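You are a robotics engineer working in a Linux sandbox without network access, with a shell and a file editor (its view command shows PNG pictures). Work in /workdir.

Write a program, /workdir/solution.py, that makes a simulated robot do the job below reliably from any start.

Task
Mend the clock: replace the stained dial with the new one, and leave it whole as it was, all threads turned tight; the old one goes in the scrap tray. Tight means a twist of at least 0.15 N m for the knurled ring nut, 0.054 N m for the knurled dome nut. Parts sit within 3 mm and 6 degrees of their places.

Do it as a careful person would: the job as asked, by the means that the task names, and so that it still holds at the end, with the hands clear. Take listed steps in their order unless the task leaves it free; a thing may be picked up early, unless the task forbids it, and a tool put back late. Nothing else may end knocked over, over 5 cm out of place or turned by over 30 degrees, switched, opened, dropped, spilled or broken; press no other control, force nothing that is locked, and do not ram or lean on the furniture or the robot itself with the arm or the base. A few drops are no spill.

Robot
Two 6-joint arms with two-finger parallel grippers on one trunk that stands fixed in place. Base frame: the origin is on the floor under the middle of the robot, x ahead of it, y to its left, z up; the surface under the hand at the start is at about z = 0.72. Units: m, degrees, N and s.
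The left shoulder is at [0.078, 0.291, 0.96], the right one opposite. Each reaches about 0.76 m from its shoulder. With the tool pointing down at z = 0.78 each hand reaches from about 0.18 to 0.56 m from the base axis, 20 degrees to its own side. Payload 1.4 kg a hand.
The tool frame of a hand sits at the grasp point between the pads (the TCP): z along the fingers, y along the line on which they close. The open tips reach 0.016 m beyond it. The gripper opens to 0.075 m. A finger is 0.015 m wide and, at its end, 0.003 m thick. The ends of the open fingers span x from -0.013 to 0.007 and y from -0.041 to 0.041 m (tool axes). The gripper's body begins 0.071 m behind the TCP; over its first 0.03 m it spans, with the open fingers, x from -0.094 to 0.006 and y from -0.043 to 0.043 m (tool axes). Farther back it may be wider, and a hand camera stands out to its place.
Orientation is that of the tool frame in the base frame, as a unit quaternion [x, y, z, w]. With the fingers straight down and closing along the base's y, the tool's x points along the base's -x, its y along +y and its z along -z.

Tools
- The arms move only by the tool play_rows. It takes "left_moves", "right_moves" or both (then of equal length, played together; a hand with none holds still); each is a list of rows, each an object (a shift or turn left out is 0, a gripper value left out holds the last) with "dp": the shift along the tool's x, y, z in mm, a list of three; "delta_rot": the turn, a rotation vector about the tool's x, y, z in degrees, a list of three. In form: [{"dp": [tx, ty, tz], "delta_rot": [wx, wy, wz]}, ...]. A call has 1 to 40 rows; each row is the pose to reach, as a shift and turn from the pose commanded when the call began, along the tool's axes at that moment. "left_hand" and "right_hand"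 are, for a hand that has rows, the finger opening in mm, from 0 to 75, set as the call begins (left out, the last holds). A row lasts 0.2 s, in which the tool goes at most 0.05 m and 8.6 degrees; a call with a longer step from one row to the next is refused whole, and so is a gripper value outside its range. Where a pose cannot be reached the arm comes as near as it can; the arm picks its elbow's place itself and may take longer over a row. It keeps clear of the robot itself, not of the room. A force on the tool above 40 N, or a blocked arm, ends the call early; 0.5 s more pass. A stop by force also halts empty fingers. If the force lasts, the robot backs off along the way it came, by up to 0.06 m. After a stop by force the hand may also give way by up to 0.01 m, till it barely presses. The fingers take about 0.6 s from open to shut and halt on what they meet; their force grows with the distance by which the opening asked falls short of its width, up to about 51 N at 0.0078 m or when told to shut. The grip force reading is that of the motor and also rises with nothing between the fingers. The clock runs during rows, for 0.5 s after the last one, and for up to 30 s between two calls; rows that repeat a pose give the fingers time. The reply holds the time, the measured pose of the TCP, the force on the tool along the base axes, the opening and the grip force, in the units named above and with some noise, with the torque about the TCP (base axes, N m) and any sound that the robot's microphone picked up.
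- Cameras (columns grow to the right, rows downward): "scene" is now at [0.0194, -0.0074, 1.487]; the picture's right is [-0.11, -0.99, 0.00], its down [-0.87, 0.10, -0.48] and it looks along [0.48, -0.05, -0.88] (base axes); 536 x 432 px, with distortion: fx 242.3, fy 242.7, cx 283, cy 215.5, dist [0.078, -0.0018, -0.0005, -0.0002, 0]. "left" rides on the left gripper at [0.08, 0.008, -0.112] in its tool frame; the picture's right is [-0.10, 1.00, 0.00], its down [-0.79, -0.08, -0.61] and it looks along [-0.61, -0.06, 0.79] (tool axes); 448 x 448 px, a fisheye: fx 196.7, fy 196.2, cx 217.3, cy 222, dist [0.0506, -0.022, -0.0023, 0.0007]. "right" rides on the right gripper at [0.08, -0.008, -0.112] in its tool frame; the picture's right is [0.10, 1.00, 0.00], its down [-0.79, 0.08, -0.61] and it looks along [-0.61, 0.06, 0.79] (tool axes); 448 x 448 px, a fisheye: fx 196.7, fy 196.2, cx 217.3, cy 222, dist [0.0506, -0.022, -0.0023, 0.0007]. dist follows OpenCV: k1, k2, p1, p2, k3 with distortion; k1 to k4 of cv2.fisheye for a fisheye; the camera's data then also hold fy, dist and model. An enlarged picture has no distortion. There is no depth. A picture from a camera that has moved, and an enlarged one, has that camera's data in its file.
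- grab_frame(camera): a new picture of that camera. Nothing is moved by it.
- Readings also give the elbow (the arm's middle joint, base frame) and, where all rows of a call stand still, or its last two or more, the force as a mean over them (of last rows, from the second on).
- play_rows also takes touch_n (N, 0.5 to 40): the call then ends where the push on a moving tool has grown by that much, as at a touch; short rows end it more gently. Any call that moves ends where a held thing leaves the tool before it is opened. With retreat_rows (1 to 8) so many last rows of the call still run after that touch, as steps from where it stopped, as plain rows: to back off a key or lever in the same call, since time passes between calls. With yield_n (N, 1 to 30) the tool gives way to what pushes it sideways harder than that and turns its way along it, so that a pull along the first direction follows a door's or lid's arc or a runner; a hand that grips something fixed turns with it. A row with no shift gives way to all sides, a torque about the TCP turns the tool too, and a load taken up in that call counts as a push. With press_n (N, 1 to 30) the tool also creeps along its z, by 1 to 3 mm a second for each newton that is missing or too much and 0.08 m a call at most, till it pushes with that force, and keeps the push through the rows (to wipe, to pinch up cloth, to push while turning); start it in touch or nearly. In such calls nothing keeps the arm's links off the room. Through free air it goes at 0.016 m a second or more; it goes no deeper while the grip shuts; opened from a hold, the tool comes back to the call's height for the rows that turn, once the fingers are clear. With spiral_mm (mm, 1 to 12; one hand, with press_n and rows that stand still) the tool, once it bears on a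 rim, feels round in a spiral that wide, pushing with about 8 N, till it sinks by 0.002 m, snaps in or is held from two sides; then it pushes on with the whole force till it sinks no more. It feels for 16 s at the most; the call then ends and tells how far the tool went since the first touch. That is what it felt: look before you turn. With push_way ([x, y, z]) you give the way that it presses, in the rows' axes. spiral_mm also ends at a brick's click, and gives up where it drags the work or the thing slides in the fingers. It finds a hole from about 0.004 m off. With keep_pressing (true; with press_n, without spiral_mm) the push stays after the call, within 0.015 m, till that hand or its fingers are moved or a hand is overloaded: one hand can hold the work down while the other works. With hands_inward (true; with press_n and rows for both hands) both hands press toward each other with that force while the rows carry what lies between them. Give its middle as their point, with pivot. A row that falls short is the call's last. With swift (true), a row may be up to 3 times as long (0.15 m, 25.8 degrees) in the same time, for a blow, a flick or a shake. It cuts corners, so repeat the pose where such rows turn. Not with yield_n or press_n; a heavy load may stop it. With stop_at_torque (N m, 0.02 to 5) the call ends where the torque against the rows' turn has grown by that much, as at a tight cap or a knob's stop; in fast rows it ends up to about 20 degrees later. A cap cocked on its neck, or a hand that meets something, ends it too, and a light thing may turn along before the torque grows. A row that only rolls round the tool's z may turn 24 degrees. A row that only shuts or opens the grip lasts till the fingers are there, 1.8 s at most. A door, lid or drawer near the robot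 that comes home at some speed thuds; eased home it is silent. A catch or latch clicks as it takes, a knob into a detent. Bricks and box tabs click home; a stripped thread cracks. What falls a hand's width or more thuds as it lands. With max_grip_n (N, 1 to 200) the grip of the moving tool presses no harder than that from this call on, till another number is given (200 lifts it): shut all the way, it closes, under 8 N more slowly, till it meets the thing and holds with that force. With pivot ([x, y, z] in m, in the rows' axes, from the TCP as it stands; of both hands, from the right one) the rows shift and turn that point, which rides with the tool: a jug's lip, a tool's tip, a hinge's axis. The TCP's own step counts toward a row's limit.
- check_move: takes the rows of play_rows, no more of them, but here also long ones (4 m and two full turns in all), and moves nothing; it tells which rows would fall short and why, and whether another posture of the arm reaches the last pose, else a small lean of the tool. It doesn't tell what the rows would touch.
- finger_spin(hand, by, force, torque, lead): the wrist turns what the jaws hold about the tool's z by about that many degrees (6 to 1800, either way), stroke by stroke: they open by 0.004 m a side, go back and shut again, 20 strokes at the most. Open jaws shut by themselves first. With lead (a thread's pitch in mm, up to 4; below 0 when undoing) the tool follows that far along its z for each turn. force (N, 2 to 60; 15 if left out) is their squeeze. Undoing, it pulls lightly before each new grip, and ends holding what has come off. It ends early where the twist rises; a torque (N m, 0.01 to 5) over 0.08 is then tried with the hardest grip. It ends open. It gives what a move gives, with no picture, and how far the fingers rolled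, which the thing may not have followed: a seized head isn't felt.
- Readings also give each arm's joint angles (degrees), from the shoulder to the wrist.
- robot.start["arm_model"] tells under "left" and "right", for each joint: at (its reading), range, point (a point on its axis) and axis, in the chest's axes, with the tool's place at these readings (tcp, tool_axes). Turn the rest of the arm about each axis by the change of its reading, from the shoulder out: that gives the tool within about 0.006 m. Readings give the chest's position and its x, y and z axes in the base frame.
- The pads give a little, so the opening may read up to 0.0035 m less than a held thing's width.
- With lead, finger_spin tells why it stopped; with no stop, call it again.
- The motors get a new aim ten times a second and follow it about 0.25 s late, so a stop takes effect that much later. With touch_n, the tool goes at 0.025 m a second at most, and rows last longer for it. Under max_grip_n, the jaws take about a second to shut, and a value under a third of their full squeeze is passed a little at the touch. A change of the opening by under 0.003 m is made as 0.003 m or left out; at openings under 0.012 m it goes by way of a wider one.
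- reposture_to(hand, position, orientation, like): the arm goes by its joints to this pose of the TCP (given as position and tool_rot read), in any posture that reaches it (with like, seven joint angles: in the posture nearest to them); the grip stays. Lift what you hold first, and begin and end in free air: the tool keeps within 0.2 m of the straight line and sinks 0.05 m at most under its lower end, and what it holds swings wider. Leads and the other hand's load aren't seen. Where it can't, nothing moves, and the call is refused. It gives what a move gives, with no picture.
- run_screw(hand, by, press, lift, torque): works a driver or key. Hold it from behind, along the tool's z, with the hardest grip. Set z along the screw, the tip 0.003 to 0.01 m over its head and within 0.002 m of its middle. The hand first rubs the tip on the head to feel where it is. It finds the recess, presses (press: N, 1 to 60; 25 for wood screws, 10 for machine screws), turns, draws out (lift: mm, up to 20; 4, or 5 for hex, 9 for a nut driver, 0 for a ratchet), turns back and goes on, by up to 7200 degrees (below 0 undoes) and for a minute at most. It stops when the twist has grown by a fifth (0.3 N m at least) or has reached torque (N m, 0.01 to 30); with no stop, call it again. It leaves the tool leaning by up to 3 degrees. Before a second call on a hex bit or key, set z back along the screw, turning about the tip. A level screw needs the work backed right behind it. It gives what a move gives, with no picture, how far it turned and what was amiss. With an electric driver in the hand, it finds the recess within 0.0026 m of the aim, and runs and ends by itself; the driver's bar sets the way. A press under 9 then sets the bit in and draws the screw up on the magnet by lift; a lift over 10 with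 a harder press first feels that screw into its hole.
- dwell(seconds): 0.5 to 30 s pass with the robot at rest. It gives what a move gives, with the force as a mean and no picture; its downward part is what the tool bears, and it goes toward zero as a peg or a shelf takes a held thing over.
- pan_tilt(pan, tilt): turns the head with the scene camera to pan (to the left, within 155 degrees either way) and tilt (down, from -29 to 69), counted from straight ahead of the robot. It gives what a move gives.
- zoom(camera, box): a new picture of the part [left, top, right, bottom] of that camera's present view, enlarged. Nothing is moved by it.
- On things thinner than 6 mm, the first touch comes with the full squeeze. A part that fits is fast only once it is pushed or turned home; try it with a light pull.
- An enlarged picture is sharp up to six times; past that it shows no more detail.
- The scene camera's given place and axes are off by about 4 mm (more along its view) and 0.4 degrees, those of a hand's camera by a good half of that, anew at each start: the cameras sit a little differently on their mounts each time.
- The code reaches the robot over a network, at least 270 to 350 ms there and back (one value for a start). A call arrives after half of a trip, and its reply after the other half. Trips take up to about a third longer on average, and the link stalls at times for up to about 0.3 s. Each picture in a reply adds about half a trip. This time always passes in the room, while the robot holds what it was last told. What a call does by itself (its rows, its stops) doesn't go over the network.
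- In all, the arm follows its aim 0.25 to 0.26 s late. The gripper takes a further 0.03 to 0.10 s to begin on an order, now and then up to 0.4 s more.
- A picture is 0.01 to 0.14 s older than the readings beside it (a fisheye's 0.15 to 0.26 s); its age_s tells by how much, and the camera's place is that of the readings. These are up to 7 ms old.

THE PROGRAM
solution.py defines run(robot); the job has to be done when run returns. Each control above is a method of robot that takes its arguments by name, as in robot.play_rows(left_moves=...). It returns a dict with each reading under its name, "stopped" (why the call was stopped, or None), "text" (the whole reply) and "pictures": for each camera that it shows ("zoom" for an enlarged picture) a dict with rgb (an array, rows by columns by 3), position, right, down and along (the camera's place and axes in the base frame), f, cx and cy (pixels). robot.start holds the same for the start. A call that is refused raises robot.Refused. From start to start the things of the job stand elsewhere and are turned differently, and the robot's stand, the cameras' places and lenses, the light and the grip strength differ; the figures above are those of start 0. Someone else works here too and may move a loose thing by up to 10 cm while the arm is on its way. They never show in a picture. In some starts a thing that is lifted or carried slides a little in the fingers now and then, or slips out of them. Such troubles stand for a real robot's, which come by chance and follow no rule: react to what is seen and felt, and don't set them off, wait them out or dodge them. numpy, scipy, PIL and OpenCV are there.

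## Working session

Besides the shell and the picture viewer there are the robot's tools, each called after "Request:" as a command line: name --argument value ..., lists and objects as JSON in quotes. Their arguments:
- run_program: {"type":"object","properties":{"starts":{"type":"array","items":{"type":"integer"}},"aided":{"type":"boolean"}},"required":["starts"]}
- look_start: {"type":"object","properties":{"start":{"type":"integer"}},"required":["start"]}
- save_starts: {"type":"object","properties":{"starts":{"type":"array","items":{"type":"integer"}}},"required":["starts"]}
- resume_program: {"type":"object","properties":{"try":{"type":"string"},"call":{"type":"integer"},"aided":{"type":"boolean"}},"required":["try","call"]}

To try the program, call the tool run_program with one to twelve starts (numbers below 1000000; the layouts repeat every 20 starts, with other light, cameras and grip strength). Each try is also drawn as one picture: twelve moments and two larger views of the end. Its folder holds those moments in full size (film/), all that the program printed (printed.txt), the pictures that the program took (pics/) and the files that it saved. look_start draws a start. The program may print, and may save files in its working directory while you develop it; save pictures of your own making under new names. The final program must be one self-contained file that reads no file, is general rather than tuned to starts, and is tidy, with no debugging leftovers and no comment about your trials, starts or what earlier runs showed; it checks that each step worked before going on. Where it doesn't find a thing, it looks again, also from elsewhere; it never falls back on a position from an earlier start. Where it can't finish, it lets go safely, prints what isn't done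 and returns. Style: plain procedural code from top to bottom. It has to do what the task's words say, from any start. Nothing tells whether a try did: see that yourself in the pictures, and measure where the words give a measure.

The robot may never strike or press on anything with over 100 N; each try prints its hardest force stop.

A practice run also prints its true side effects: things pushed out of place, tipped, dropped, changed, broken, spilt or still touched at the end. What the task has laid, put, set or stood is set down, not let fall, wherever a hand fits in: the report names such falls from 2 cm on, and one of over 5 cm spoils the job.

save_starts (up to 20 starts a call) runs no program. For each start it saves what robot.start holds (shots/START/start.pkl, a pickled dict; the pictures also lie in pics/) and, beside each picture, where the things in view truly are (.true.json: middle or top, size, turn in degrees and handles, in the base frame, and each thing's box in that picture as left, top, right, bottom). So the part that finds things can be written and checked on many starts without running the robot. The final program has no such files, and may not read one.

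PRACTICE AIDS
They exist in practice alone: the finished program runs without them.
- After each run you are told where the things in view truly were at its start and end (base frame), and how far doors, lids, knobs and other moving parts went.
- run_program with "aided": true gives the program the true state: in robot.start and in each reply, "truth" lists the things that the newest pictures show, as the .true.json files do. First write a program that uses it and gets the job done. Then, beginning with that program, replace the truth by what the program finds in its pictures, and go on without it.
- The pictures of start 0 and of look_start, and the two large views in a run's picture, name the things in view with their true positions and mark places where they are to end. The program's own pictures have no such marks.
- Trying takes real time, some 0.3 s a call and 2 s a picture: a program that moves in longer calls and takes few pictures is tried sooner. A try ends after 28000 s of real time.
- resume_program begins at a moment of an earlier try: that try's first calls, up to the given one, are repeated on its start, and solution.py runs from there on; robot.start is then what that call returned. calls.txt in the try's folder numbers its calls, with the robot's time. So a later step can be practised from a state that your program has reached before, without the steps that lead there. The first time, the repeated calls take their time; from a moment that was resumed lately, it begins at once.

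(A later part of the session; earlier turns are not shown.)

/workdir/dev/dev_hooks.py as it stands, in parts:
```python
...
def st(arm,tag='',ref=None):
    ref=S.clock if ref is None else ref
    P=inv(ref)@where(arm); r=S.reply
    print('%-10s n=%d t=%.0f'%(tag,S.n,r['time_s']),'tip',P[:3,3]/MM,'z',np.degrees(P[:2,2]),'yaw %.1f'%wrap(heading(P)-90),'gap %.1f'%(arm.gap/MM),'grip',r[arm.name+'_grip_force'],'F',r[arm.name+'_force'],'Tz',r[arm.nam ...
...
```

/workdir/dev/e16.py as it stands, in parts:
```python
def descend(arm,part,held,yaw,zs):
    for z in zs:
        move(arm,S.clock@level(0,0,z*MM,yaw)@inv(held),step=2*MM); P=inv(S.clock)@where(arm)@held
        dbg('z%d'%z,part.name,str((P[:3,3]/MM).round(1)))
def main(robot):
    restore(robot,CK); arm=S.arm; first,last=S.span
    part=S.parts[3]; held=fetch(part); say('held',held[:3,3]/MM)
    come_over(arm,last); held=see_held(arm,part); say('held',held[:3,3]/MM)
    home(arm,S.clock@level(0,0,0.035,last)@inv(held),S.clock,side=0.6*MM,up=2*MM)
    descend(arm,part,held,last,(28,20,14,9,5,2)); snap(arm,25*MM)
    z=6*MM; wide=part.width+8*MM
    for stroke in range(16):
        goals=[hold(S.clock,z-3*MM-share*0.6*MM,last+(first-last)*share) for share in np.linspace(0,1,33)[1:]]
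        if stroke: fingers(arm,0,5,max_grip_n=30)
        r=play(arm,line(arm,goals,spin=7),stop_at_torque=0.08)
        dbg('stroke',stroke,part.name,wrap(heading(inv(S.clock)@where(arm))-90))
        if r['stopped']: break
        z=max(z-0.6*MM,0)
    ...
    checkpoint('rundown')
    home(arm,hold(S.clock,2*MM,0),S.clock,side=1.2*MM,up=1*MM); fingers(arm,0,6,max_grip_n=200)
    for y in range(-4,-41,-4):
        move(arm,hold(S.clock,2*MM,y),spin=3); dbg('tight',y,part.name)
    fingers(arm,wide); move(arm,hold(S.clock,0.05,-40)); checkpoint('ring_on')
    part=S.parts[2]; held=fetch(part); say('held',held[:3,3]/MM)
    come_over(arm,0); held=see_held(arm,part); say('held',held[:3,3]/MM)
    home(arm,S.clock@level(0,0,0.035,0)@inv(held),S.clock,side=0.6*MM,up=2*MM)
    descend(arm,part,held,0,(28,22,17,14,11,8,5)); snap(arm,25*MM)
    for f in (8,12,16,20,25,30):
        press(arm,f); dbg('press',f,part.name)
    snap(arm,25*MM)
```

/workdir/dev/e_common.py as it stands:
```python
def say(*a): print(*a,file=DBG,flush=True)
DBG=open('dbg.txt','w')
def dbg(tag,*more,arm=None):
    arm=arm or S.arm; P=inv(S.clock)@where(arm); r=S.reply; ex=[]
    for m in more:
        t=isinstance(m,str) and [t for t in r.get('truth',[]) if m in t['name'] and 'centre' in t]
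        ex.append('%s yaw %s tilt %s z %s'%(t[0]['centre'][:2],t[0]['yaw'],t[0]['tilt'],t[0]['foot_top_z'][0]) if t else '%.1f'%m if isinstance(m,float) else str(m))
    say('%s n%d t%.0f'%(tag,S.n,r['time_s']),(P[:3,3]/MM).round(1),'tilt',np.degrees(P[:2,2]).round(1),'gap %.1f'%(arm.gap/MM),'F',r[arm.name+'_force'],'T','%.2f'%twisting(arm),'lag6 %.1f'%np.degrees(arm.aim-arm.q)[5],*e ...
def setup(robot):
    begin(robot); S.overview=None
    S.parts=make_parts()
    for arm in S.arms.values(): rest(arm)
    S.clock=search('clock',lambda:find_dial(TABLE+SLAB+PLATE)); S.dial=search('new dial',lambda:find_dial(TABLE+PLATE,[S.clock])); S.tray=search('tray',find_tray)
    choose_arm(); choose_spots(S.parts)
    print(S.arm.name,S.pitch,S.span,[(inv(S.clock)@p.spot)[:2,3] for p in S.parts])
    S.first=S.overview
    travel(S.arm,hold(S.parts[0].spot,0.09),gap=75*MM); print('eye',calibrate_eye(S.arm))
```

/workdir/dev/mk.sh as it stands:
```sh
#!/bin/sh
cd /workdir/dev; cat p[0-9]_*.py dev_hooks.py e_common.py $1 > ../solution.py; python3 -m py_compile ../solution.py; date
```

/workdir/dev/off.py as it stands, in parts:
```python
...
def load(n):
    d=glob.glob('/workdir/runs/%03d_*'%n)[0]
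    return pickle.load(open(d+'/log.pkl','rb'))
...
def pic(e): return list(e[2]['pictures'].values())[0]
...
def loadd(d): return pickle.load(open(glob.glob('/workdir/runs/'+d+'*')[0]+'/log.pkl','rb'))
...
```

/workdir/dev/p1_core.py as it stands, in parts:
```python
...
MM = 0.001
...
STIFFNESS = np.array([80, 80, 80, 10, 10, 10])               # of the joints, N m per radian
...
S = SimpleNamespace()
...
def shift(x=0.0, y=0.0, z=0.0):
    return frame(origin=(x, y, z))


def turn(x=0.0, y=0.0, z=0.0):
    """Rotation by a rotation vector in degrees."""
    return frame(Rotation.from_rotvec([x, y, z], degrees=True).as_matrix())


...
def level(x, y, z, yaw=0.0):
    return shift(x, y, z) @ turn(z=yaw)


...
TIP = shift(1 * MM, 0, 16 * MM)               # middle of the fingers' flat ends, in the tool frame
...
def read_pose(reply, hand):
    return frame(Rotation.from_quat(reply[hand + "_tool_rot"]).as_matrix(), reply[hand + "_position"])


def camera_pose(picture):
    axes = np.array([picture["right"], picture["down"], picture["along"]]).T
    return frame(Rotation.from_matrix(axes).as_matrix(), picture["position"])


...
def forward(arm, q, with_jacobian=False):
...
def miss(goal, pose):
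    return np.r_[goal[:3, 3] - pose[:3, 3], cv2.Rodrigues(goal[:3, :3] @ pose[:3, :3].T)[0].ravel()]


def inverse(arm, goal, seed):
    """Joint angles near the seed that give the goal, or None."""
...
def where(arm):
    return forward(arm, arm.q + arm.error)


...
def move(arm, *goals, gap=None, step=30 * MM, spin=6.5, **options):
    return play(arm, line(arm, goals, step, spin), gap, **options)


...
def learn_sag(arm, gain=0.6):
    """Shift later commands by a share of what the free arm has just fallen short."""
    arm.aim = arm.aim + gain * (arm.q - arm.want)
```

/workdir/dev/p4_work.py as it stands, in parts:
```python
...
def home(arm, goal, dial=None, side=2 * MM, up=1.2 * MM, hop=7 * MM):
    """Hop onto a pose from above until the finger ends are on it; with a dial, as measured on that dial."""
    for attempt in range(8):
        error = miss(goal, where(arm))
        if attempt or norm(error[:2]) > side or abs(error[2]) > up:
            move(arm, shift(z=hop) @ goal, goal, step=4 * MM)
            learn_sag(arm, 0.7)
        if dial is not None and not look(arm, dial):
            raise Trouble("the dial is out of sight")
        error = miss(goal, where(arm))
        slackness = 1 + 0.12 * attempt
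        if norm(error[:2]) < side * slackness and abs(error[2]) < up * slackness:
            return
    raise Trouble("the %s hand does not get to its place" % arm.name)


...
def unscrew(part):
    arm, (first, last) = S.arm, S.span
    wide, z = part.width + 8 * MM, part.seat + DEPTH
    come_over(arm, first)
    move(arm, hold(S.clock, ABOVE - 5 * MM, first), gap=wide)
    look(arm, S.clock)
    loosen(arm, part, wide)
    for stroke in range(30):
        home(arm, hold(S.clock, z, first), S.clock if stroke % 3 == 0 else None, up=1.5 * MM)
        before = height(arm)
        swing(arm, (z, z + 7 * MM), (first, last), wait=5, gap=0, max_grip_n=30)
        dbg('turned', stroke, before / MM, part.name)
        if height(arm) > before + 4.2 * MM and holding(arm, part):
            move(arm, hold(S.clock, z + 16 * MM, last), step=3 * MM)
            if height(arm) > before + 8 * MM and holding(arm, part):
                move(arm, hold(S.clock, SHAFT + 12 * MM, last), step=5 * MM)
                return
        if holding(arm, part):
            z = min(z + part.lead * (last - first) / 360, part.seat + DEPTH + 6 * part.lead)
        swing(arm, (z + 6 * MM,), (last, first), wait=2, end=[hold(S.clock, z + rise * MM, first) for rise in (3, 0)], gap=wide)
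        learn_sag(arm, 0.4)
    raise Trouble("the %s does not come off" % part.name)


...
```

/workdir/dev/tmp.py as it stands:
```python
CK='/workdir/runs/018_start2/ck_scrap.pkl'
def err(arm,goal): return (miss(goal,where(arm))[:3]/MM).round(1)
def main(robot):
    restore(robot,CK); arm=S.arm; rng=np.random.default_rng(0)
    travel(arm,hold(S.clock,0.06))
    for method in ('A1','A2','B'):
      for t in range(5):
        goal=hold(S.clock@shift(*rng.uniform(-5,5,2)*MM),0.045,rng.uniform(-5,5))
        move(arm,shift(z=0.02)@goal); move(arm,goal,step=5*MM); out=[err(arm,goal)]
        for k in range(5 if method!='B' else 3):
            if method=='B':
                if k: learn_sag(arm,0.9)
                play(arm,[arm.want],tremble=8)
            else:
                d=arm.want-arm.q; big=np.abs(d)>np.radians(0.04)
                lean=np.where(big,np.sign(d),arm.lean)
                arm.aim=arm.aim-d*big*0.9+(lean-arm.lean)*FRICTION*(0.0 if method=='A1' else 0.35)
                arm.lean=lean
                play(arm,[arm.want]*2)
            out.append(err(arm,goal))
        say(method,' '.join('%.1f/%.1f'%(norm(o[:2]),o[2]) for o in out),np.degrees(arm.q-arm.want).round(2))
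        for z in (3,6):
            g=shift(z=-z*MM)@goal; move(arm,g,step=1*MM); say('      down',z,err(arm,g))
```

```bash
cd /workdir; cut -c1-200 runs/023_start2/dbg.txt | paste - - - | sed 's/  */ /g'
```

```text
A1 0.5/-0.6 0.7/-1.3 0.9/0.8 0.8/0.1 2.5/-0.8 1.3/0.6 [-0.08 0.09 -0.04 -0.22 0.02 -0.54]	 down 3 [-0.6 1.8 2. ]	 down 6 [0.6 2.3 2.6]
A1 0.6/0.7 2.6/0.5 1.0/-0.6 1.5/-1.0 2.4/2.7 1.2/-1.5 [-0.17 0.1 -0.49 0.65 -0.09 -0.31]	 down 3 [-0.2 0.8 1.5]	 down 6 [-0. 0.6 -0.1]
A1 1.8/-2.2 4.2/3.7 2.4/-4.5 3.5/-0.9 4.0/2.3 5.8/-4.3 [-0.03 0.19 -1.49 0.48 0.03 -0.41]	 down 3 [-2.3 -1.2 -1. ]	 down 6 [-0.5 -0.4 0.7]
A1 0.7/-0.1 1.2/0.8 1.0/1.1 1.7/-1.2 2.5/-0.7 1.6/-0.6 [ 0.16 0.04 -0.19 0.39 0.01 0.38]	 down 3 [ 0.3 -1.1 -0.8]	 down 6 [ 1.4 -0.6 -0. ]
A1 0.9/-0.2 0.6/-0.2 1.3/3.3 1.0/-1.1 1.9/-1.4 1.0/-0.8 [-0.13 -0.03 -0.13 0.32 -0.01 0.1 ]	 down 3 [0.8 1.4 1.2]	 down 6 [1.7 2.2 1.1]
A2 1.4/-0.0 0.5/-0.7 0.5/-0.6 0.8/0.2 0.6/-0.4 1.1/0.7 [-0.08 0.03 0.16 -0.01 -0.06 -0.12]	 down 3 [1.1 0.5 2.5]	 down 6 [3.3 1.6 4.2]
A2 2.9/4.5 3.7/6.2 1.3/-0.1 1.2/0.5 1.6/-1.3 2.4/-3.0 [-0.03 -0.04 -0.7 0.43 0.1 -0.01]	 down 3 [-1.9 -1.2 -0.7]	 down 6 [-1.8 -0.3 -1.3]
A2 3.1/-3.2 1.0/0.7 2.9/-1.2 0.6/0.3 1.5/1.4 1.4/1.1 [ 0.13 0.08 0.15 -0.04 0.02 0.08]	 down 3 [3.9 1. 3.5]	 down 6 [5.1 1.9 5.1]
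A2 2.8/4.0 3.7/6.9 1.6/1.4 0.6/-2.0 1.2/-2.5 1.2/-1.5 [ 0.01 -0.23 -0.01 -0.12 0.02 -0.03]	 down 3 [-1.9 -1.4 -3.2]	 down 6 [-1.9 -1.5 -3.1]
A2 3.1/-2.5 0.7/0.0 1.5/1.8 1.1/0.8 2.1/1.1 2.7/1.0 [ 0.12 -0.09 0.47 -0. -0.01 0.01]	 down 3 [-0.4 0.3 0.4]	 down 6 [ 0.2 -0.7 -1.8]
B 1.4/-1.6 0.5/1.7 2.1/-2.6 1.9/-2.7 [-0.14 -0.21 -0.2 0.76 -0.06 -0.15]	 down 3 [ 1.2 0.7 -1.8]	 down 6 [ 1.2 1.2 -1.4]
B 2.1/-1.1 2.3/1.1 0.8/-2.3 3.1/1.1 [-0.07 -0.24 0.76 -0.18 -0. -0.14]	 down 3 [2.1 1.7 0.8]	 down 6 [1. 1.5 0.7]
B 0.5/0.3 1.6/0.4 1.6/-0.0 1.6/1.3 [ 0.01 -0.2 0.67 -0.41 0.04 -0.13]	 down 3 [1.6 1.3 1.8]	 down 6 [ 1.6 0.8 -0.8]
B 0.4/-0.5 0.5/-0.6 2.1/1.1 1.3/-1.1 [ 0.07 -0.29 0.28 0.07 -0.07 0.11]	 down 3 [-0.8 -0.2 -1.6]	 down 6 [-0.5 0.1 -1.9]
B 1.1/-1.2 0.9/1.3 1.0/-0.2 1.8/-1.8 [ 0.24 -0.54 0.5 -0.27 0.08 0.38]	 down 3 [-0.7 -2. -0.8]	 down 6 [-0.9 -1.7 -1.4]
```

```bash
cd /workdir; python3 - <<'EOF'
import sys; sys.path.insert(0,'/workdir/dev')
from off import *
L=loadd('023_start2')
prev=None
for i,e in enumerate(L):
    if e[0]!='play_rows': continue
    a=e[3]['arms']['right']; origin=forward(a,a.aim)@inv(TIP); row=e[1]['right_moves'][-1]
    goal=origin@shift(*np.array(row['dp'])*MM)@turn(*row['delta_rot'])@TIP
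    aim=inverse(a,goal,a.q); da=np.degrees(aim-a.aim)
    if prev is not None and 18<=i<=38: print(i,len(e[1]['right_moves']),'daim',da.round(2),'dq',np.degrees(a.q-prev).round(2),'F',e[2]['right_force'])
    prev=a.q.copy()
print(L[20][2]['text'])
EOF
```

```text
18 4 daim [ 0.    0.23  0.31 -0.51  0.    0.  ] dq [ 0.03  0.05  0.23 -0.33 -0.02  0.01] F [-0.8, -0.9, 1.3]
19 1 daim [-0.91 -4.68 -1.6   4.42  0.    3.68] dq [-0.73 -2.48 -1.49  4.27 -0.06  3.08] F [1.2, 1.1, -0.9]
20 4 daim [ 0.    3.01  3.25 -4.4   0.    0.  ] dq [-0.06  0.85  2.6  -3.82 -0.14  0.23] F [0.5, 0.6, 0.7]
21 2 daim [ 0.   -1.66  0.57 -0.5   0.8  -1.18] dq [-0.04 -0.09  1.63 -0.98  0.51 -0.72] F [1.8, 0.8, 0.2]
22 2 daim [-0.   -0.   -2.    1.22 -0.74  1.26] dq [-0.01 -0.36 -1.44  0.72 -0.4   0.52] F [-1.1, -0.8, -0.9]
23 2 daim [-0.    1.95  1.5  -1.1   0.7  -1.01] dq [ 0.01  0.21  0.41 -0.92  0.38 -0.35] F [0.3, -0.3, 2.2]
24 2 daim [-0.    0.16  0.    1.4  -0.72  1.1 ] dq [ 0.11  0.46  0.21  1.09 -0.2   0.83] F [1.6, 1.7, -0.2]
25 2 daim [-0.1  -1.86 -1.26 -1.26  0.   -1.45] dq [-0.14 -0.1  -1.66  0.01  0.03 -1.02] F [-1.6, -0.6, -0.7]
26 3 daim [-0.    1.49  1.32 -0.52  0.   -0.  ] dq [ 0.04  0.17  1.25 -1.01 -0.09  0.02] F [0.9, 0.3, 1.0]
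27 4 daim [-0.    0.59  0.33 -0.51  0.   -0.  ] dq [-0.08  0.18  0.86 -0.79 -0.22  0.01] F [0.3, 0.2, -0.1]
28 1 daim [-0.87 -4.22 -2.49  4.85  0.    5.44] dq [-1.14 -2.9  -0.6   4.13 -0.01  4.48] F [0.0, 0.4, -1.3]
29 4 daim [-0.    3.04  3.22 -4.4   0.   -0.  ] dq [ 0.14  1.68  1.24 -3.45 -0.01  0.22] F [0.9, 0.3, 1.0]
30 2 daim [ 0.58 -0.    0.    0.89  0.81  0.19] dq [ 0.34  0.16 -0.07  0.31  0.65  0.27] F [2.5, 0.2, 0.8]
31 2 daim [-0.52 -1.75  0.09 -1.07 -0.85 -0.95] dq [-0.23 -0.18  0.35 -0.67 -0.33 -0.31] F [3.9, 1.8, -1.5]
32 2 daim [ 0.49 -0.   -1.33  1.21 -0.    1.13] dq [ 0.2   0.   -0.53  0.57 -0.19  0.41] F [0.2, 0.3, -1.7]
33 2 daim [-0.5  -0.    1.36 -0.98  0.7  -1.04] dq [-0.25 -0.01  0.08 -0.31  0.29 -0.46] F [3.5, 1.3, -0.6]
34 2 daim [ 0.53 -0.    0.19  0.98 -0.64  1.17] dq [ 0.31  0.07  0.01  0.55 -0.11  0.69] F [3.8, 1.1, -0.4]
35 3 daim [ 0.    1.51  0.28 -1.36  0.   -0.  ] dq [-0.05  0.1   0.45 -0.86 -0.03 -0.01] F [0.0, -0.2, 0.9]
36 4 daim [ 0.    0.57  0.27 -0.51  0.   -0.  ] dq [-0.05  0.21  0.55 -0.57 -0.14 -0.02] F [-1.2, -0.8, 1.0]
37 2 daim [ 1.17 -4.46 -2.08  4.69 -0.   -7.  ] dq [ 0.94 -2.78 -0.91  3.69 -0.06 -6.36] F [-1.0, -0.7, -1.1]
38 4 daim [-0.    3.08  3.18 -4.4  -0.    0.  ] dq [ 0.18  1.36  2.   -3.5   0.01 -0.33] F [-1.2, -0.6, 1.3]
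time_s: 438.6
left_position: [0.2496, 0.4018, 0.9071]
left_tool_rot: [-0.215, 0.977, 0.003, 0.003]
left_force: [1.3, 0.2, 0.6]
left_torque: [-0.02, 0.04, 0.03]
left_finger_gap: 0.075
left_grip_force: 0.0
left_joint angles: [-27.4, -0.6, 0.0, 122.0, 58.3, 90.3, -2.6]
left_elbow: [0.0751, 0.3081, 1.2241]
right_position: [0.4253, -0.0805, 0.8167]
right_tool_rot: [-0.009, 1.0, 0.021, 0.016]
right_force: [0.5, 0.6, 0.7]
right_torque: [0.01, 0.03, -0.01]
right_finger_gap: 0.0384
right_grip_force: 0.1
right_joint angles: [27.8, 47.4, 0.0, 75.0, 54.9, 88.7, 26.8]
right_elbow: [0.25, -0.1999, 1.139]
right joints allow a turn about the tool's z of: [90.0, -150.0]
chest position: [-0.0001, -0.0001, 0.96]
chest axes: [[1.0, 0.0, 0.0], [0.0, 1.0, 0.0], [0.0, 0.0, 1.0]]
head pan, tilt: [0.0, 60.0]
```

```bash
cd /workdir; python3 - <<'EOF'
import sys; sys.path.insert(0,'/workdir/dev')
from off import *
L=loadd('023_start2')
cum=np.zeros(6); X=[];Y=[];Q=[];T=[]
for i,e in enumerate(L):
    if e[0]!='play_rows': continue
    a=e[3]['arms']['right']; origin=forward(a,a.aim)@inv(TIP); row=e[1]['right_moves'][-1]
    if not X: cmd=origin
    cmd=cmd@shift(*np.array(row['dp'])*MM)@turn(*row['delta_rot'])
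    aim=inverse(a,cmd@TIP,a.q); r=e[2]
    pose,J=forward(a,a.q,True); tcp=(pose@inv(TIP))[:3,3]
    F=np.array(r['right_force']); Tq=np.array(r['right_torque'])+np.cross(tcp-pose[:3,3],F)
    X.append(np.degrees(aim-a.q)); Y.append(-np.degrees(J.T@np.r_[F,Tq]/STIFFNESS)); Q.append(np.degrees(a.q))
X,Y,Q=map(np.array,(X,Y,Q))
for i in range(1,45): print(i,'lag',X[i,1:4],'tau/k',Y[i,1:4],'q',Q[i,1:4],'dq',(Q[i]-Q[i-1])[1:4])
EOF
```

```text
1 lag [-1.71  1.86 -0.81] tau/k [-0.15  0.05  1.24] q [45.28 74.94 57.88] dq [-1.14  1.13  0.59]
2 lag [ 0.56  1.07 -1.04] tau/k [0.49 0.34 0.28] q [46.09 77.81 53.7 ] dq [ 0.81  2.88 -4.18]
3 lag [-1.15  1.57 -1.43] tau/k [0.45 1.07 6.4 ] q [45.96 77.8  53.54] dq [-0.13 -0.02 -0.16]
4 lag [-0.99  1.05 -1.09] tau/k [0.23 0.68 4.24] q [45.71 78.79 52.78] dq [-0.26  0.99 -0.76]
5 lag [ 0.63 -0.08 -0.27] tau/k [-0.25 -0.8  -5.2 ] q [45.82 78.4  53.09] dq [ 0.11 -0.39  0.31]
6 lag [ 0.39  0.55 -0.52] tau/k [-0.17 -0.49 -3.09] q [46.07 77.71 53.34] dq [ 0.25 -0.69  0.25]
7 lag [-1.28  1.63 -1.11] tau/k [0.24 0.66 4.07] q [45.94 78.29 52.86] dq [-0.13  0.58 -0.48]
8 lag [ 0.2   0.96 -0.64] tau/k [0.2  0.35 1.63] q [46.02 79.19 51.88] dq [ 0.09  0.91 -0.98]
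9 lag [ 0.33  1.05 -0.94] tau/k [ 0.25  0.09 -0.52] q [46.45 79.35 51.67] dq [ 0.43  0.15 -0.21]
10 lag [ 0.48 -0.16  0.19] tau/k [-0.15 -0.19 -0.68] q [47.01 71.97 58.16] dq [ 0.55 -7.38  6.49]
11 lag [ 0.46  1.29 -1.11] tau/k [-0.11 -0.19 -1.2 ] q [48.47 73.7  55.11] dq [ 1.47  1.73 -3.06]
12 lag [ 0.52 -0.02 -0.25] tau/k [0.24 0.22 0.51] q [48.45 73.66 55.29] dq [-0.02 -0.04  0.18]
13 lag [ 0.4   0.38 -0.44] tau/k [-0.16 -0.52 -3.43] q [48.65 73.02 55.52] dq [ 0.2  -0.64  0.23]
14 lag [-1.26  1.85 -1.39] tau/k [0.18 0.45 2.83] q [48.61 72.98 55.48] dq [-0.04 -0.04 -0.04]
15 lag [-1.09  0.82 -0.74] tau/k [0.33 0.94 5.97] q [48.37 74.38 54.69] dq [-0.24  1.39 -0.79]
16 lag [ 0.39  0.33 -0.62] tau/k [-0.44 -0.94 -5.58] q [48.63 72.9  55.99] dq [ 0.26 -1.47  1.3 ]
17 lag [ 0.28  0.91 -0.74] tau/k [0.46 0.35 0.53] q [48.99 73.65 54.76] dq [ 0.36  0.75 -1.23]
18 lag [ 0.46  1.   -0.93] tau/k [ 0.23 -0.1  -2.04] q [49.04 73.87 54.43] dq [ 0.05  0.23 -0.33]
19 lag [-1.79  0.98 -0.81] tau/k [-0.11  0.22  2.4 ] q [46.56 72.38 58.7 ] dq [-2.48 -1.49  4.27]
20 lag [ 0.43  1.56 -1.36] tau/k [0.26 0.26 0.76] q [47.4  74.98 54.88] dq [ 0.85  2.6  -3.82]
21 lag [-1.16  0.52 -0.89] tau/k [0.24 0.47 2.48] q [47.31 76.61 53.9 ] dq [-0.09  1.63 -0.98]
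22 lag [-0.82 -0.01 -0.4 ] tau/k [-0.39 -0.44 -1.63] q [46.95 75.17 54.62] dq [-0.36 -1.44  0.72]
23 lag [ 0.97  0.99 -0.54] tau/k [ 0.64  0.35 -0.27] q [47.16 75.57 53.7 ] dq [ 0.21  0.41 -0.92]
24 lag [ 0.67  0.78 -0.24] tau/k [0.2  0.51 3.24] q [47.62 75.78 54.79] dq [0.46 0.21 1.09]
25 lag [-1.13  1.26 -1.55] tau/k [-0.35 -0.46 -2.  ] q [47.52 74.12 54.8 ] dq [-0.1  -1.66  0.01]
26 lag [ 0.22  1.27 -1.03] tau/k [0.37 0.35 1.02] q [47.69 75.37 53.79] dq [ 0.17  1.25 -1.01]
27 lag [ 0.65  0.72 -0.74] tau/k [-0.01  0.05  0.36] q [47.87 76.23 53.  ] dq [ 0.18  0.86 -0.79]
28 lag [-0.76 -1.   -0.1 ] tau/k [-0.33 -0.13  0.66] q [44.97 75.62 57.14] dq [-2.9  -0.6   4.13]
29 lag [ 0.69  0.84 -1.  ] tau/k [0.35 0.34 0.89] q [46.65 76.86 53.69] dq [ 1.68  1.24 -3.45]
30 lag [ 0.53  0.9  -0.41] tau/k [0.49 0.68 3.23] q [46.81 76.79 54.  ] dq [ 0.16 -0.07  0.31]
31 lag [-1.07  0.7  -0.85] tau/k [-0.01  0.75  5.95] q [46.63 77.14 53.33] dq [-0.18  0.35 -0.67]
32 lag [-1.08 -0.09 -0.2 ] tau/k [-0.45 -0.18  0.73] q [46.63 76.61 53.89] dq [ 0.   -0.53  0.57]
33 lag [-1.06  1.16 -0.86] tau/k [0.18 0.75 4.99] q [46.62 76.69 53.58] dq [-0.01  0.08 -0.31]
34 lag [-1.12  1.32 -0.43] tau/k [0.32 0.88 5.69] q [46.68 76.7  54.13] dq [0.07 0.01 0.55]
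35 lag [ 0.31  1.13 -0.93] tau/k [ 0.27  0.13 -0.1 ] q [46.78 77.15 53.28] dq [ 0.1   0.45 -0.86]
36 lag [ 0.68  0.84 -0.87] tau/k [ 0.12 -0.2  -2.21] q [46.99 77.7  52.7 ] dq [ 0.21  0.55 -0.57]
37 lag [-1.04 -0.31  0.13] tau/k [-0.38 -0.4  -1.13] q [44.21 76.79 56.39] dq [-2.78 -0.91  3.69]
38 lag [ 0.72  0.81 -0.76] tau/k [ 0.19 -0.16 -2.35] q [45.57 78.8  52.89] dq [ 1.36  2.   -3.5 ]
39 lag [ 0.46  0.18 -0.46] tau/k [-0.33 -0.73 -4.14] q [45.98 78.1  53.53] dq [ 0.4  -0.7   0.64]
40 lag [-1.26  0.7  -0.7 ] tau/k [-0.26  0.02  1.28] q [45.87 79.08 52.45] dq [-0.11  0.98 -1.08]
41 lag [-1.33  0.07 -0.31] tau/k [-0.6  -0.2   1.17] q [45.81 78.15 53.36] dq [-0.06 -0.93  0.91]
42 lag [-0.94  0.86 -0.61] tau/k [0.33 0.87 5.3 ] q [45.37 78.78 52.5 ] dq [-0.44  0.63 -0.86]
43 lag [ 0.65 -0.07 -0.14] tau/k [-0.31 -0.93 -5.81] q [45.71 78.41 53.31] dq [ 0.34 -0.37  0.8 ]
44 lag [ 0.55  0.61 -0.67] tau/k [0.1  0.31 1.83] q [46.06 79.01 52.48] dq [ 0.35  0.59 -0.83]
```

```bash
cd /workdir; python3 - <<'EOF'
import sys; sys.path.insert(0,'/workdir/dev')
from off import *
L=loadd('022_start2')
for p,e in zip(L,L[1:]):
    if e[0]=='zoom' and 'left_position' in e[2]:
        a=e[3]['arms']['right']; b=p[3]['arms']['right']
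        print(e[3]['n'],np.degrees(a.q-b.q).round(2),'dq-want',np.degrees(a.q-a.want).round(2),(miss(forward(a,a.want),forward(a,a.q))[:3]/MM).round(1))
EOF
sed -n 1,60p dev/e10.py
```

```text
def err(arm,tag):
    e=miss(forward(arm,arm.q),forward(arm,arm.want))
    rad=forward(arm,arm.q)[:2,3]-arm.points[0][:2]; rad/=norm(rad)
    print('%-8s'%tag,'rad,tan,z',np.array([e[:2]@rad,e[1]*rad[0]-e[0]*rad[1],e[2]])/MM,'q-want',np.degrees(arm.q-arm.want))
def main(robot):
    begin(robot); L,R=S.arms['left'],S.arms['right']
    t=truth('knurled dome nut',robot.start) or truth('stained dial',robot.start)
    c=t['centre']; S.clock=level(c[0],c[1],0.7535,t['yaw'])
    A,O=(L,R) if c[1]>0 else (R,L); sg=1 if O is L else -1
    move(O,level(0.3,sg*0.35,0.98)@DOWN)
    move(A,hub(0.15)); move(A,hub(0.07),tremble=14); err(A,'first')
    rng=np.random.default_rng(0)
    for n in (14,8):
        for k in range(5):
            move(A,hub(0.07,*rng.uniform(-0.004,0.004,2)),hub(0.07),tremble=n); err(A,'shake%d'%n)
    for k in range(3):
        move(A,hub(0.08),tremble=14); err(A,'shake')
        move(A,hub(0.074),step=2*MM); err(A,'down6')
        move(A,hub(0.06),step=3*MM); err(A,'down14')
        move(A,hub(0.08),step=3*MM); err(A,'up20')
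    y0=np.degrees(A.q[5])*(1 if A is R else -1)
    for spin,sw in ((6.5,False),(18,True)):
        for k in range(3):
            move(A,hub(0.07,yaw=y0),hub(0.07,yaw=y0+100),spin=spin,swift=sw); err(A,'ccw')
            move(A,hub(0.07,yaw=y0),hub(0.07,yaw=y0-100),spin=spin,swift=sw); err(A,'cw')
```

```bash
cd /workdir; python3 - <<'EOF'
import sys; sys.path.insert(0,'/workdir/dev')
from off import *
L=loadd('022_start2'); st=pickle.load(open('/workdir/shots/2/start.pkl','rb'))
E=inv(read_pose(st,'right'))@camera_pose(st['pictures']['right'])
print(E[:3,3])
for p,e in zip(L,L[1:]):
    if e[0]=='zoom' and 'right_position' in p[2]:
        P=pic(e); cam=(read_pose(p[2],'right')@E)[:3,3]; a=p[3]['arms']['right']
        print(e[3]['n'],((np.array(P['position'])-cam)/MM).round(1),P.get('age_s'),'err',(miss(forward(a,a.q),forward(a,a.want))[:3]/MM).round(1),np.degrees(a.q-a.want).round(2))
print(L[-1][2].keys(), pic(e).keys() if e[0]=='zoom' else '')
EOF
```

```text
[ 0.08 -0.01 -0.11]
181 [-0.1 -0.3  0.3] 0.217 err [-1.4  0.6  0.8] [ 0.01 -0.02 -0.15  0.52 -0.29 -0.09]
183 [ 0.   0.1 -0.1] 0.211 err [-0.3 -0.5  5.1] [-0.17 -0.56 -0.5   1.5  -0.2  -0.11]
186 [-0.1  0.2 -0.1] 0.229 err [ 1.5 -1.2  1.4] [-0.14 -0.08 -0.32  0.35  0.16 -0.28]
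189 [-0.1 -0.1  0.2] 0.213 err [ 0.  -2.  -1.3] [-0.23  0.23 -0.1   0.34  0.02 -0.64]
192 [-0.1 -0.2 -0.1] 0.232 err [-0.6 -0.8  0. ] [-0.12  0.13 -0.31  0.7  -0.17 -0.78]
194 [-0.4 -0.2  0.2] 0.211 err [ 0.6 -0.6 -1.2] [-0.07  0.21 -0.04 -0.07  0.12 -0.24]
196 [ 0.1 -0.1  0.1] 0.213 err [ 1.   0.5 -0.7] [ 0.01  0.26 -0.23 -0.1   0.1   0.1 ]
198 [-0.2 -0.3  0.2] 0.232 err [-3.1 -0.8 -2. ] [ 0.24 -0.22  0.93 -0.57  0.15  0.13]
200 [-0.2  0.2 -0.1] 0.208 err [2.3 1.3 3.4] [ 0.04 -0.29 -0.29  0.01  0.2   0.15]
202 [ 0.  -0.1 -0.2] 0.224 err [ 2.1 -0.9  1.7] [-0.22 -0.08 -0.27  0.18  0.11 -0.17]
204 [-0.1 -0.4 -2.1] 0.233 err [ 0.2 -0.8  1.6] [-0.07 -0.13 -0.19  0.43  0.08 -0.04]
206 [ 0.2 -0.1  0. ] 0.218 err [-1.5 -1.  -2. ] [0.01 0.19 0.17 0.02 0.   0.01]
dict_keys(['stopped', 'text', '3.31 times; it has an f, cx and cy of its own', 'truth', 'pictures']) dict_keys(['position', 'right', 'down', 'along', 'f', 'cx', 'cy', 'age_s', 'rgb'])
```

```bash
cd /workdir/dev; python3 - <<'EOF'
s=open('p4_work.py').read()
s=s.replace("            learn_sag(arm, 0.7)\n        if dial","            learn_sag(arm, 0.4)\n        if dial")
open('p4_work.py','w').write(s)
s=open('p6_back.py').read()
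s+='''

def lower(arm, goal, within, name, tries=25):
    """Sink toward a pose in short steps until this near; where the held thing catches, hop and try again."""
    stuck = 0
    while stuck < tries:
        above = where(arm)[2, 3] - goal[2, 3]
        move(arm, shift(z=max(above - 7 * MM, within - 7 * MM)) @ goal, step=2.5 * MM)
        now = where(arm)[2, 3] - goal[2, 3]
        dbg('lower', name, str((miss(where(arm), goal)[:3] / MM).round(1)))
        if now < within:
            return True
        if now > above - 2.5 * MM:
            stuck += 1
            move(arm, shift(z=now + 4 * MM) @ goal, step=4 * MM)
    return False
'''
open('p6_back.py','w').write(s)
s=open('e16.py').read()
s=s.replace("side=0.6*MM,up=2*MM","side=1.3*MM,up=2*MM")
s=s.replace("descend(arm,part,held,last,(28,20,14,9,5,2))","lower(arm,S.clock@level(0,0,0.006,last)@inv(held),2.5*MM,part.name)")
s=s.replace("descend(arm,part,held,0,(28,22,17,14,11,8,5))","lower(arm,S.clock@level(0,0,0.008,0)@inv(held),5*MM,part.name,8)")
open('e16.py','w').write(s)
EOF
(echo "CK='/workdir/runs/018_start2/ck_scrap.pkl'"; cat e16.py) > tmp.py; ./mk.sh tmp.py
```

```text
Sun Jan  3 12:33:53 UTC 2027
```

Request:
resume_program --try "018_start2" --call 178 --aided true

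```text
start 2: the program ran to its end; ended at 762 s after 146 calls; force stops 0; side effects: clock ring is still touched; clock hour is still touched; picture: runs/024_start2/film.png
truly, at the start (base frame, m): new dial middle [0.442, 0.132, 0.727], turned 98.0 degrees; knurled ring nut middle [0.42, -0.09, 0.757], turned -90.0 degrees; hour hand middle [0.432, -0.09, 0.765], turned -90.0 degrees; minute hand middle [0.439, -0.09, 0.774], turned -90.0 degrees; knurled dome nut middle [0.42, -0.09, 0.784], turned -90.0 degrees; stained dial middle [0.42, -0.09, 0.757], turned -90.0 degrees; scrap tray top [0.49, -0.35, 0.724], turned -90.0 degrees; onyx clock case middle [0.414, -0.09, 0.752], turned -90.0 degrees; scrap tray middle [0.49, -0.35, 0.734], turned -90.0 degrees; rose attar vial middle [0.41, 0.395, 0.75], turned -78.0 degrees; leaflet middle [0.691, 0.013, 0.853], turned -85.0 degrees; round gem middle [0.42, -0.56, 0.726], turned -90.0 degrees; khus attar vial middle [0.36, 0.475, 0.75], turned -55.0 degrees
truly, at the end (base frame, m): new dial middle [0.442, 0.132, 0.727], turned 98.0 degrees; knurled ring nut middle [0.42, -0.09, 0.757], turned -65.0 degrees; hour hand middle [0.432, -0.09, 0.765], turned -90.0 degrees; minute hand middle [0.299, -0.209, 0.724], turned -135.0 degrees; knurled dome nut middle [0.285, -0.137, 0.726], turned -146.0 degrees; stained dial middle [0.42, -0.09, 0.757], turned -91.0 degrees; scrap tray top [0.49, -0.35, 0.724], turned -90.0 degrees; onyx clock case middle [0.414, -0.09, 0.752], turned -91.0 degrees; khus attar vial middle [0.36, 0.475, 0.75], turned -55.0 degrees; rose attar vial middle [0.41, 0.395, 0.75], turned -78.0 degrees; scrap tray middle [0.49, -0.35, 0.734], turned -90.0 degrees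; leaflet middle [0.691, 0.013, 0.853], turned -85.0 degrees; jasmine attar vial middle [0.49, 0.475, 0.75], turned -110.0 degrees; attar gift stand middle [0.44, 0.655, 0.732], turned -90.0 degrees
```

```bash
cd /workdir; cut -c1-200 runs/024_start2/dbg.txt | grep -v '   look' | tail -n +8 | sed 's/tilt \[[^]]*\] //; s/  */ /g'
```

```text
 see ring nut n190 0.54 [-0.16 0.41] 0.0
held [-0.41 0.16 0. ]
lower n201 t441 [ 0.8 0.4 29.8] gap 22.4 F [0.6, 0.8, 0.9] T 0.01 lag6 0.4 [0.419, -0.09] yaw -57.0 tilt 0 z 0.783 [-0. -0.6 23.8]
lower n202 t443 [ 1. -0.2 23.9] gap 22.4 F [-2.1, -1.5, 1.2] T 0.02 lag6 0.4 [0.419, -0.09] yaw -57.0 tilt 0 z 0.777 [-0.6 -0.8 17.9]
lower n203 t444 [ 1.2 0.2 19.6] gap 22.4 F [-0.2, -0.5, 1.0] T 0.04 lag6 0.4 [0.419, -0.09] yaw -57.0 tilt 0 z 0.773 [-0.2 -1.1 13.6]
lower n204 t446 [ 1.1 0.2 14.1] gap 22.4 F [1.0, 1.5, 1.4] T 0.01 lag6 0.4 [0.419, -0.09] yaw -57.0 tilt 0 z 0.767 [-0.2 -0.9 8.1]
lower n205 t447 [ 0.4 -0.1 8.5] gap 22.4 F [-0.7, 0.1, 0.9] T 0.04 lag6 0.3 [0.419, -0.09] yaw -57.0 tilt 0 z 0.762 [-0.5 -0.2 2.5]
lower n206 t448 [0.5 0.5 5.1] gap 22.4 F [-0.7, -0.6, 2.2] T 0.02 lag6 0.4 [0.42, -0.09] yaw -57.0 tilt 0 z 0.759 [ 0. -0.4 -0.9]
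stroke n208 t458 [0.7 0.8 5. ] gap 22.4 F [3.0, 1.0, -0.2] T 0.09 lag6 1.2 0 [0.42, -0.09] yaw 88.0 tilt 0 z 0.758 -77.3
stroke n217 t484 [1.3 0. 4.3] gap 22.4 F [2.5, 0.9, 3.1] T 0.05 lag6 0.5 1 [0.42, -0.09] yaw -124.0 tilt 0 z 0.758 -78.1
stroke n221 t506 [-0.9 -0.8 4.9] gap 22.4 F [0.8, 0.4, 2.1] T 0.08 lag6 0.9 2 [0.42, -0.09] yaw 26.0 tilt 0 z 0.757 -77.5
stroke n225 t525 [ 0.5 -0.3 5.2] gap 22.4 F [1.8, 0.1, 2.3] T 0.02 lag6 0.2 3 [0.42, -0.09] yaw 175.0 tilt 0 z 0.757 -78.2
stroke n232 t549 [1.7 1. 4.1] gap 22.4 F [2.7, -0.5, 1.7] T 0.04 lag6 0.5 4 [0.42, -0.09] yaw -34.0 tilt 0 z 0.756 -78.2
stroke n236 t570 [1.6 1.1 3.3] gap 22.4 F [-0.1, -0.1, 0.6] T 0.04 lag6 0.1 5 [0.42, -0.09] yaw 115.0 tilt 0 z 0.755 -78.4
stroke n239 t590 [1. 1. 3.5] gap 22.4 F [4.6, 1.1, 1.2] T 0.07 lag6 0.4 6 [0.42, -0.09] yaw -94.0 tilt 0 z 0.755 -78.0
stroke n248 t617 [0.7 0.5 1.7] gap 22.4 F [3.9, 0.3, 1.1] T 0.05 lag6 0.1 7 [0.42, -0.09] yaw 56.0 tilt 0 z 0.754 -78.3
stroke n253 t639 [1.5 0.4 0.5] gap 22.4 F [4.4, 1.9, 0.2] T 0.06 lag6 0.6 8 [0.42, -0.09] yaw -154.0 tilt 0 z 0.754 -78.0
stroke n257 t658 [1.8 0.9 1.7] gap 22.4 F [2.3, 0.0, 3.2] T 0.06 lag6 0.5 9 [0.42, -0.09] yaw -4.0 tilt 0 z 0.753 -78.2
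 [264 play_rows] ['stopped in row 8 (right hand): the torque grew by the amount asked; the commanded pose is now the measured one']
stroke n264 t674 [ 1.5 -0.7 1.6] gap 22.4 F [0.7, 2.7, 3.1] T 0.04 lag6 0.0 10 [0.42, -0.09] yaw -45.0 tilt 0 z 0.753 91.2
== checkpoint rundown call 267
tight n281 t697 [0.3 0. 1.6] gap 22.2 F [2.8, 1.0, -2.7] T 0.19 lag6 1.7 -4 [0.42, -0.09] yaw -48.0 tilt 0 z 0.753
tight n282 t698 [0.5 0.3 1.5] gap 22.2 F [0.4, -0.3, -0.6] T 0.26 lag6 1.8 -8 [0.42, -0.09] yaw -51.0 tilt 0 z 0.753
tight n283 t700 [0.5 0.2 1.6] gap 22.2 F [1.3, 0.3, -3.9] T 0.33 lag6 2.4 -12 [0.42, -0.09] yaw -54.0 tilt 0 z 0.753
tight n284 t701 [0.2 1. 1.5] gap 22.2 F [3.5, 0.9, -1.2] T 0.38 lag6 2.6 -16 [0.42, -0.09] yaw -57.0 tilt 0 z 0.753
tight n285 t702 [0.3 1. 1.6] gap 22.4 F [3.5, 1.2, -1.9] T 0.38 lag6 2.9 -20 [0.42, -0.09] yaw -60.0 tilt 0 z 0.753
tight n286 t703 [0.1 1.1 1.4] gap 22.4 F [3.1, 1.4, 0.0] T 0.51 lag6 3.4 -24 [0.42, -0.09] yaw -62.0 tilt 0 z 0.753
tight n287 t704 [-0.3 1.2 1.6] gap 22.4 F [3.7, 2.2, 0.4] T 0.53 lag6 3.2 -28 [0.42, -0.09] yaw -64.0 tilt 0 z 0.753
tight n288 t706 [-0.4 1.4 1.7] gap 22.6 F [2.8, 1.2, -1.2] T 0.48 lag6 3.0 -32 [0.42, -0.09] yaw -65.0 tilt 0 z 0.753
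tight n289 t707 [-1. 1.2 1.8] gap 22.8 F [2.4, 1.1, 0.7] T 0.35 lag6 2.3 -36 [0.42, -0.09] yaw -65.0 tilt 0 z 0.753
tight n290 t708 [-1.1 1.2 1.9] gap 22.6 F [3.1, 1.4, -0.1] T 0.27 lag6 1.8 -40 [0.42, -0.09] yaw -65.0 tilt 0 z 0.753
== checkpoint ring_on call 292
 see hour hand n295 0.63 [-1.16 3.26] -0.0
landed n296 t720 [ -18.8 -135.2 -32.7] gap 31.6 F [-0.6, -2.9, 7.1] T 0.05 lag6 -0.0 [0.297, -0.066] yaw -45.0 tilt 0 z 0.72
 see hour hand n297 0.56 [-0.63 -1.1 ] 0.0
 off [ 1.61 -5.89 0. ]
landed n302 t729 [ -24. -133. -32.8] gap 31.6 F [-1.0, -1.5, 7.2] T 0.01 lag6 0.0 [0.297, -0.066] yaw -45.0 tilt 0 z 0.72
 see hour hand n303 0.55 [ 0.19 -0.17] 0.5
 off [-0.71 -0.49 0. ]
 see hour hand n306 0.66 [-0.06 0.72] -1.0
fetched n306 t734 [ -25.6 -130.8 -12.5] gap 14.8 F [-0.2, -0.4, -0.8] T 0.00 lag6 -0.3 [0.299, -0.064] yaw -45.0 tilt 0 z 0.738
held [-0.72 0.06 -0. ]
 see hour hand n310 0.67 [-0.08 0.69] -1.0
held [-0.69 0.08 0. ]
lower n313 t744 [ 0.2 -1.2 28.3] gap 14.8 F [2.6, 1.0, -0.6] T 0.00 lag6 -0.5 [0.431, -0.091] yaw -90.0 tilt 0 z 0.78 [-0.5 -0.1 20.3]
lower n314 t746 [-0.2 -0.3 21.2] gap 14.8 F [-0.8, 0.6, 2.0] T 0.02 lag6 -0.5 [0.432, -0.09] yaw -90.0 tilt 0 z 0.774 [ 0.3 0.3 13.2]
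lower n315 t748 [-0.1 -0.8 14.5] gap 14.8 F [0.7, 1.3, 1.4] T 0.01 lag6 -0.4 [0.432, -0.091] yaw -90.0 tilt 0 z 0.767 [-0.1 0.2 6.5]
lower n316 t749 [-0.4 -0.6 8.9] gap 14.8 F [-0.9, -0.9, 3.5] T 0.01 lag6 -0.4 [0.432, -0.09] yaw -90.0 tilt 0 z 0.762 [0. 0.5 0.9]
press n318 t752 [ 0.3 -0.7 7.4] gap 14.8 F [-1.1, -0.2, 9.1] T 0.02 lag6 -0.3 8 [0.432, -0.09] yaw -90.0 tilt 0 z 0.762
press n319 t754 [-0.2 -1.3 6.6] gap 14.8 F [-1.3, 0.5, 13.9] T 0.00 lag6 -0.3 12 [0.432, -0.09] yaw -90.0 tilt 0 z 0.762
 [320 play_rows] ['heard: snap']
press n320 t756 [-0.4 -1.5 4.6] gap 14.8 F [1.4, -0.2, 17.4] T 0.02 lag6 -0.4 16 [0.432, -0.09] yaw -90.0 tilt 0 z 0.761
press n321 t758 [-1.1 -2.2 2.7] gap 14.8 F [-1.4, -0.8, 20.3] T 0.02 lag6 -0.4 20 [0.432, -0.09] yaw -90.0 tilt 0 z 0.761
press n322 t760 [-1.5 -2.6 2. ] gap 14.8 F [-2.3, -0.9, 27.0] T 0.03 lag6 -0.4 25 [0.432, -0.09] yaw -90.0 tilt 0 z 0.761
press n323 t762 [-0.6 -5.7 -2.6] gap 14.8 F [0.5, -0.4, 30.8] T 0.00 lag6 -0.4 30 [0.432, -0.09] yaw -90.0 tilt 0 z 0.761
```

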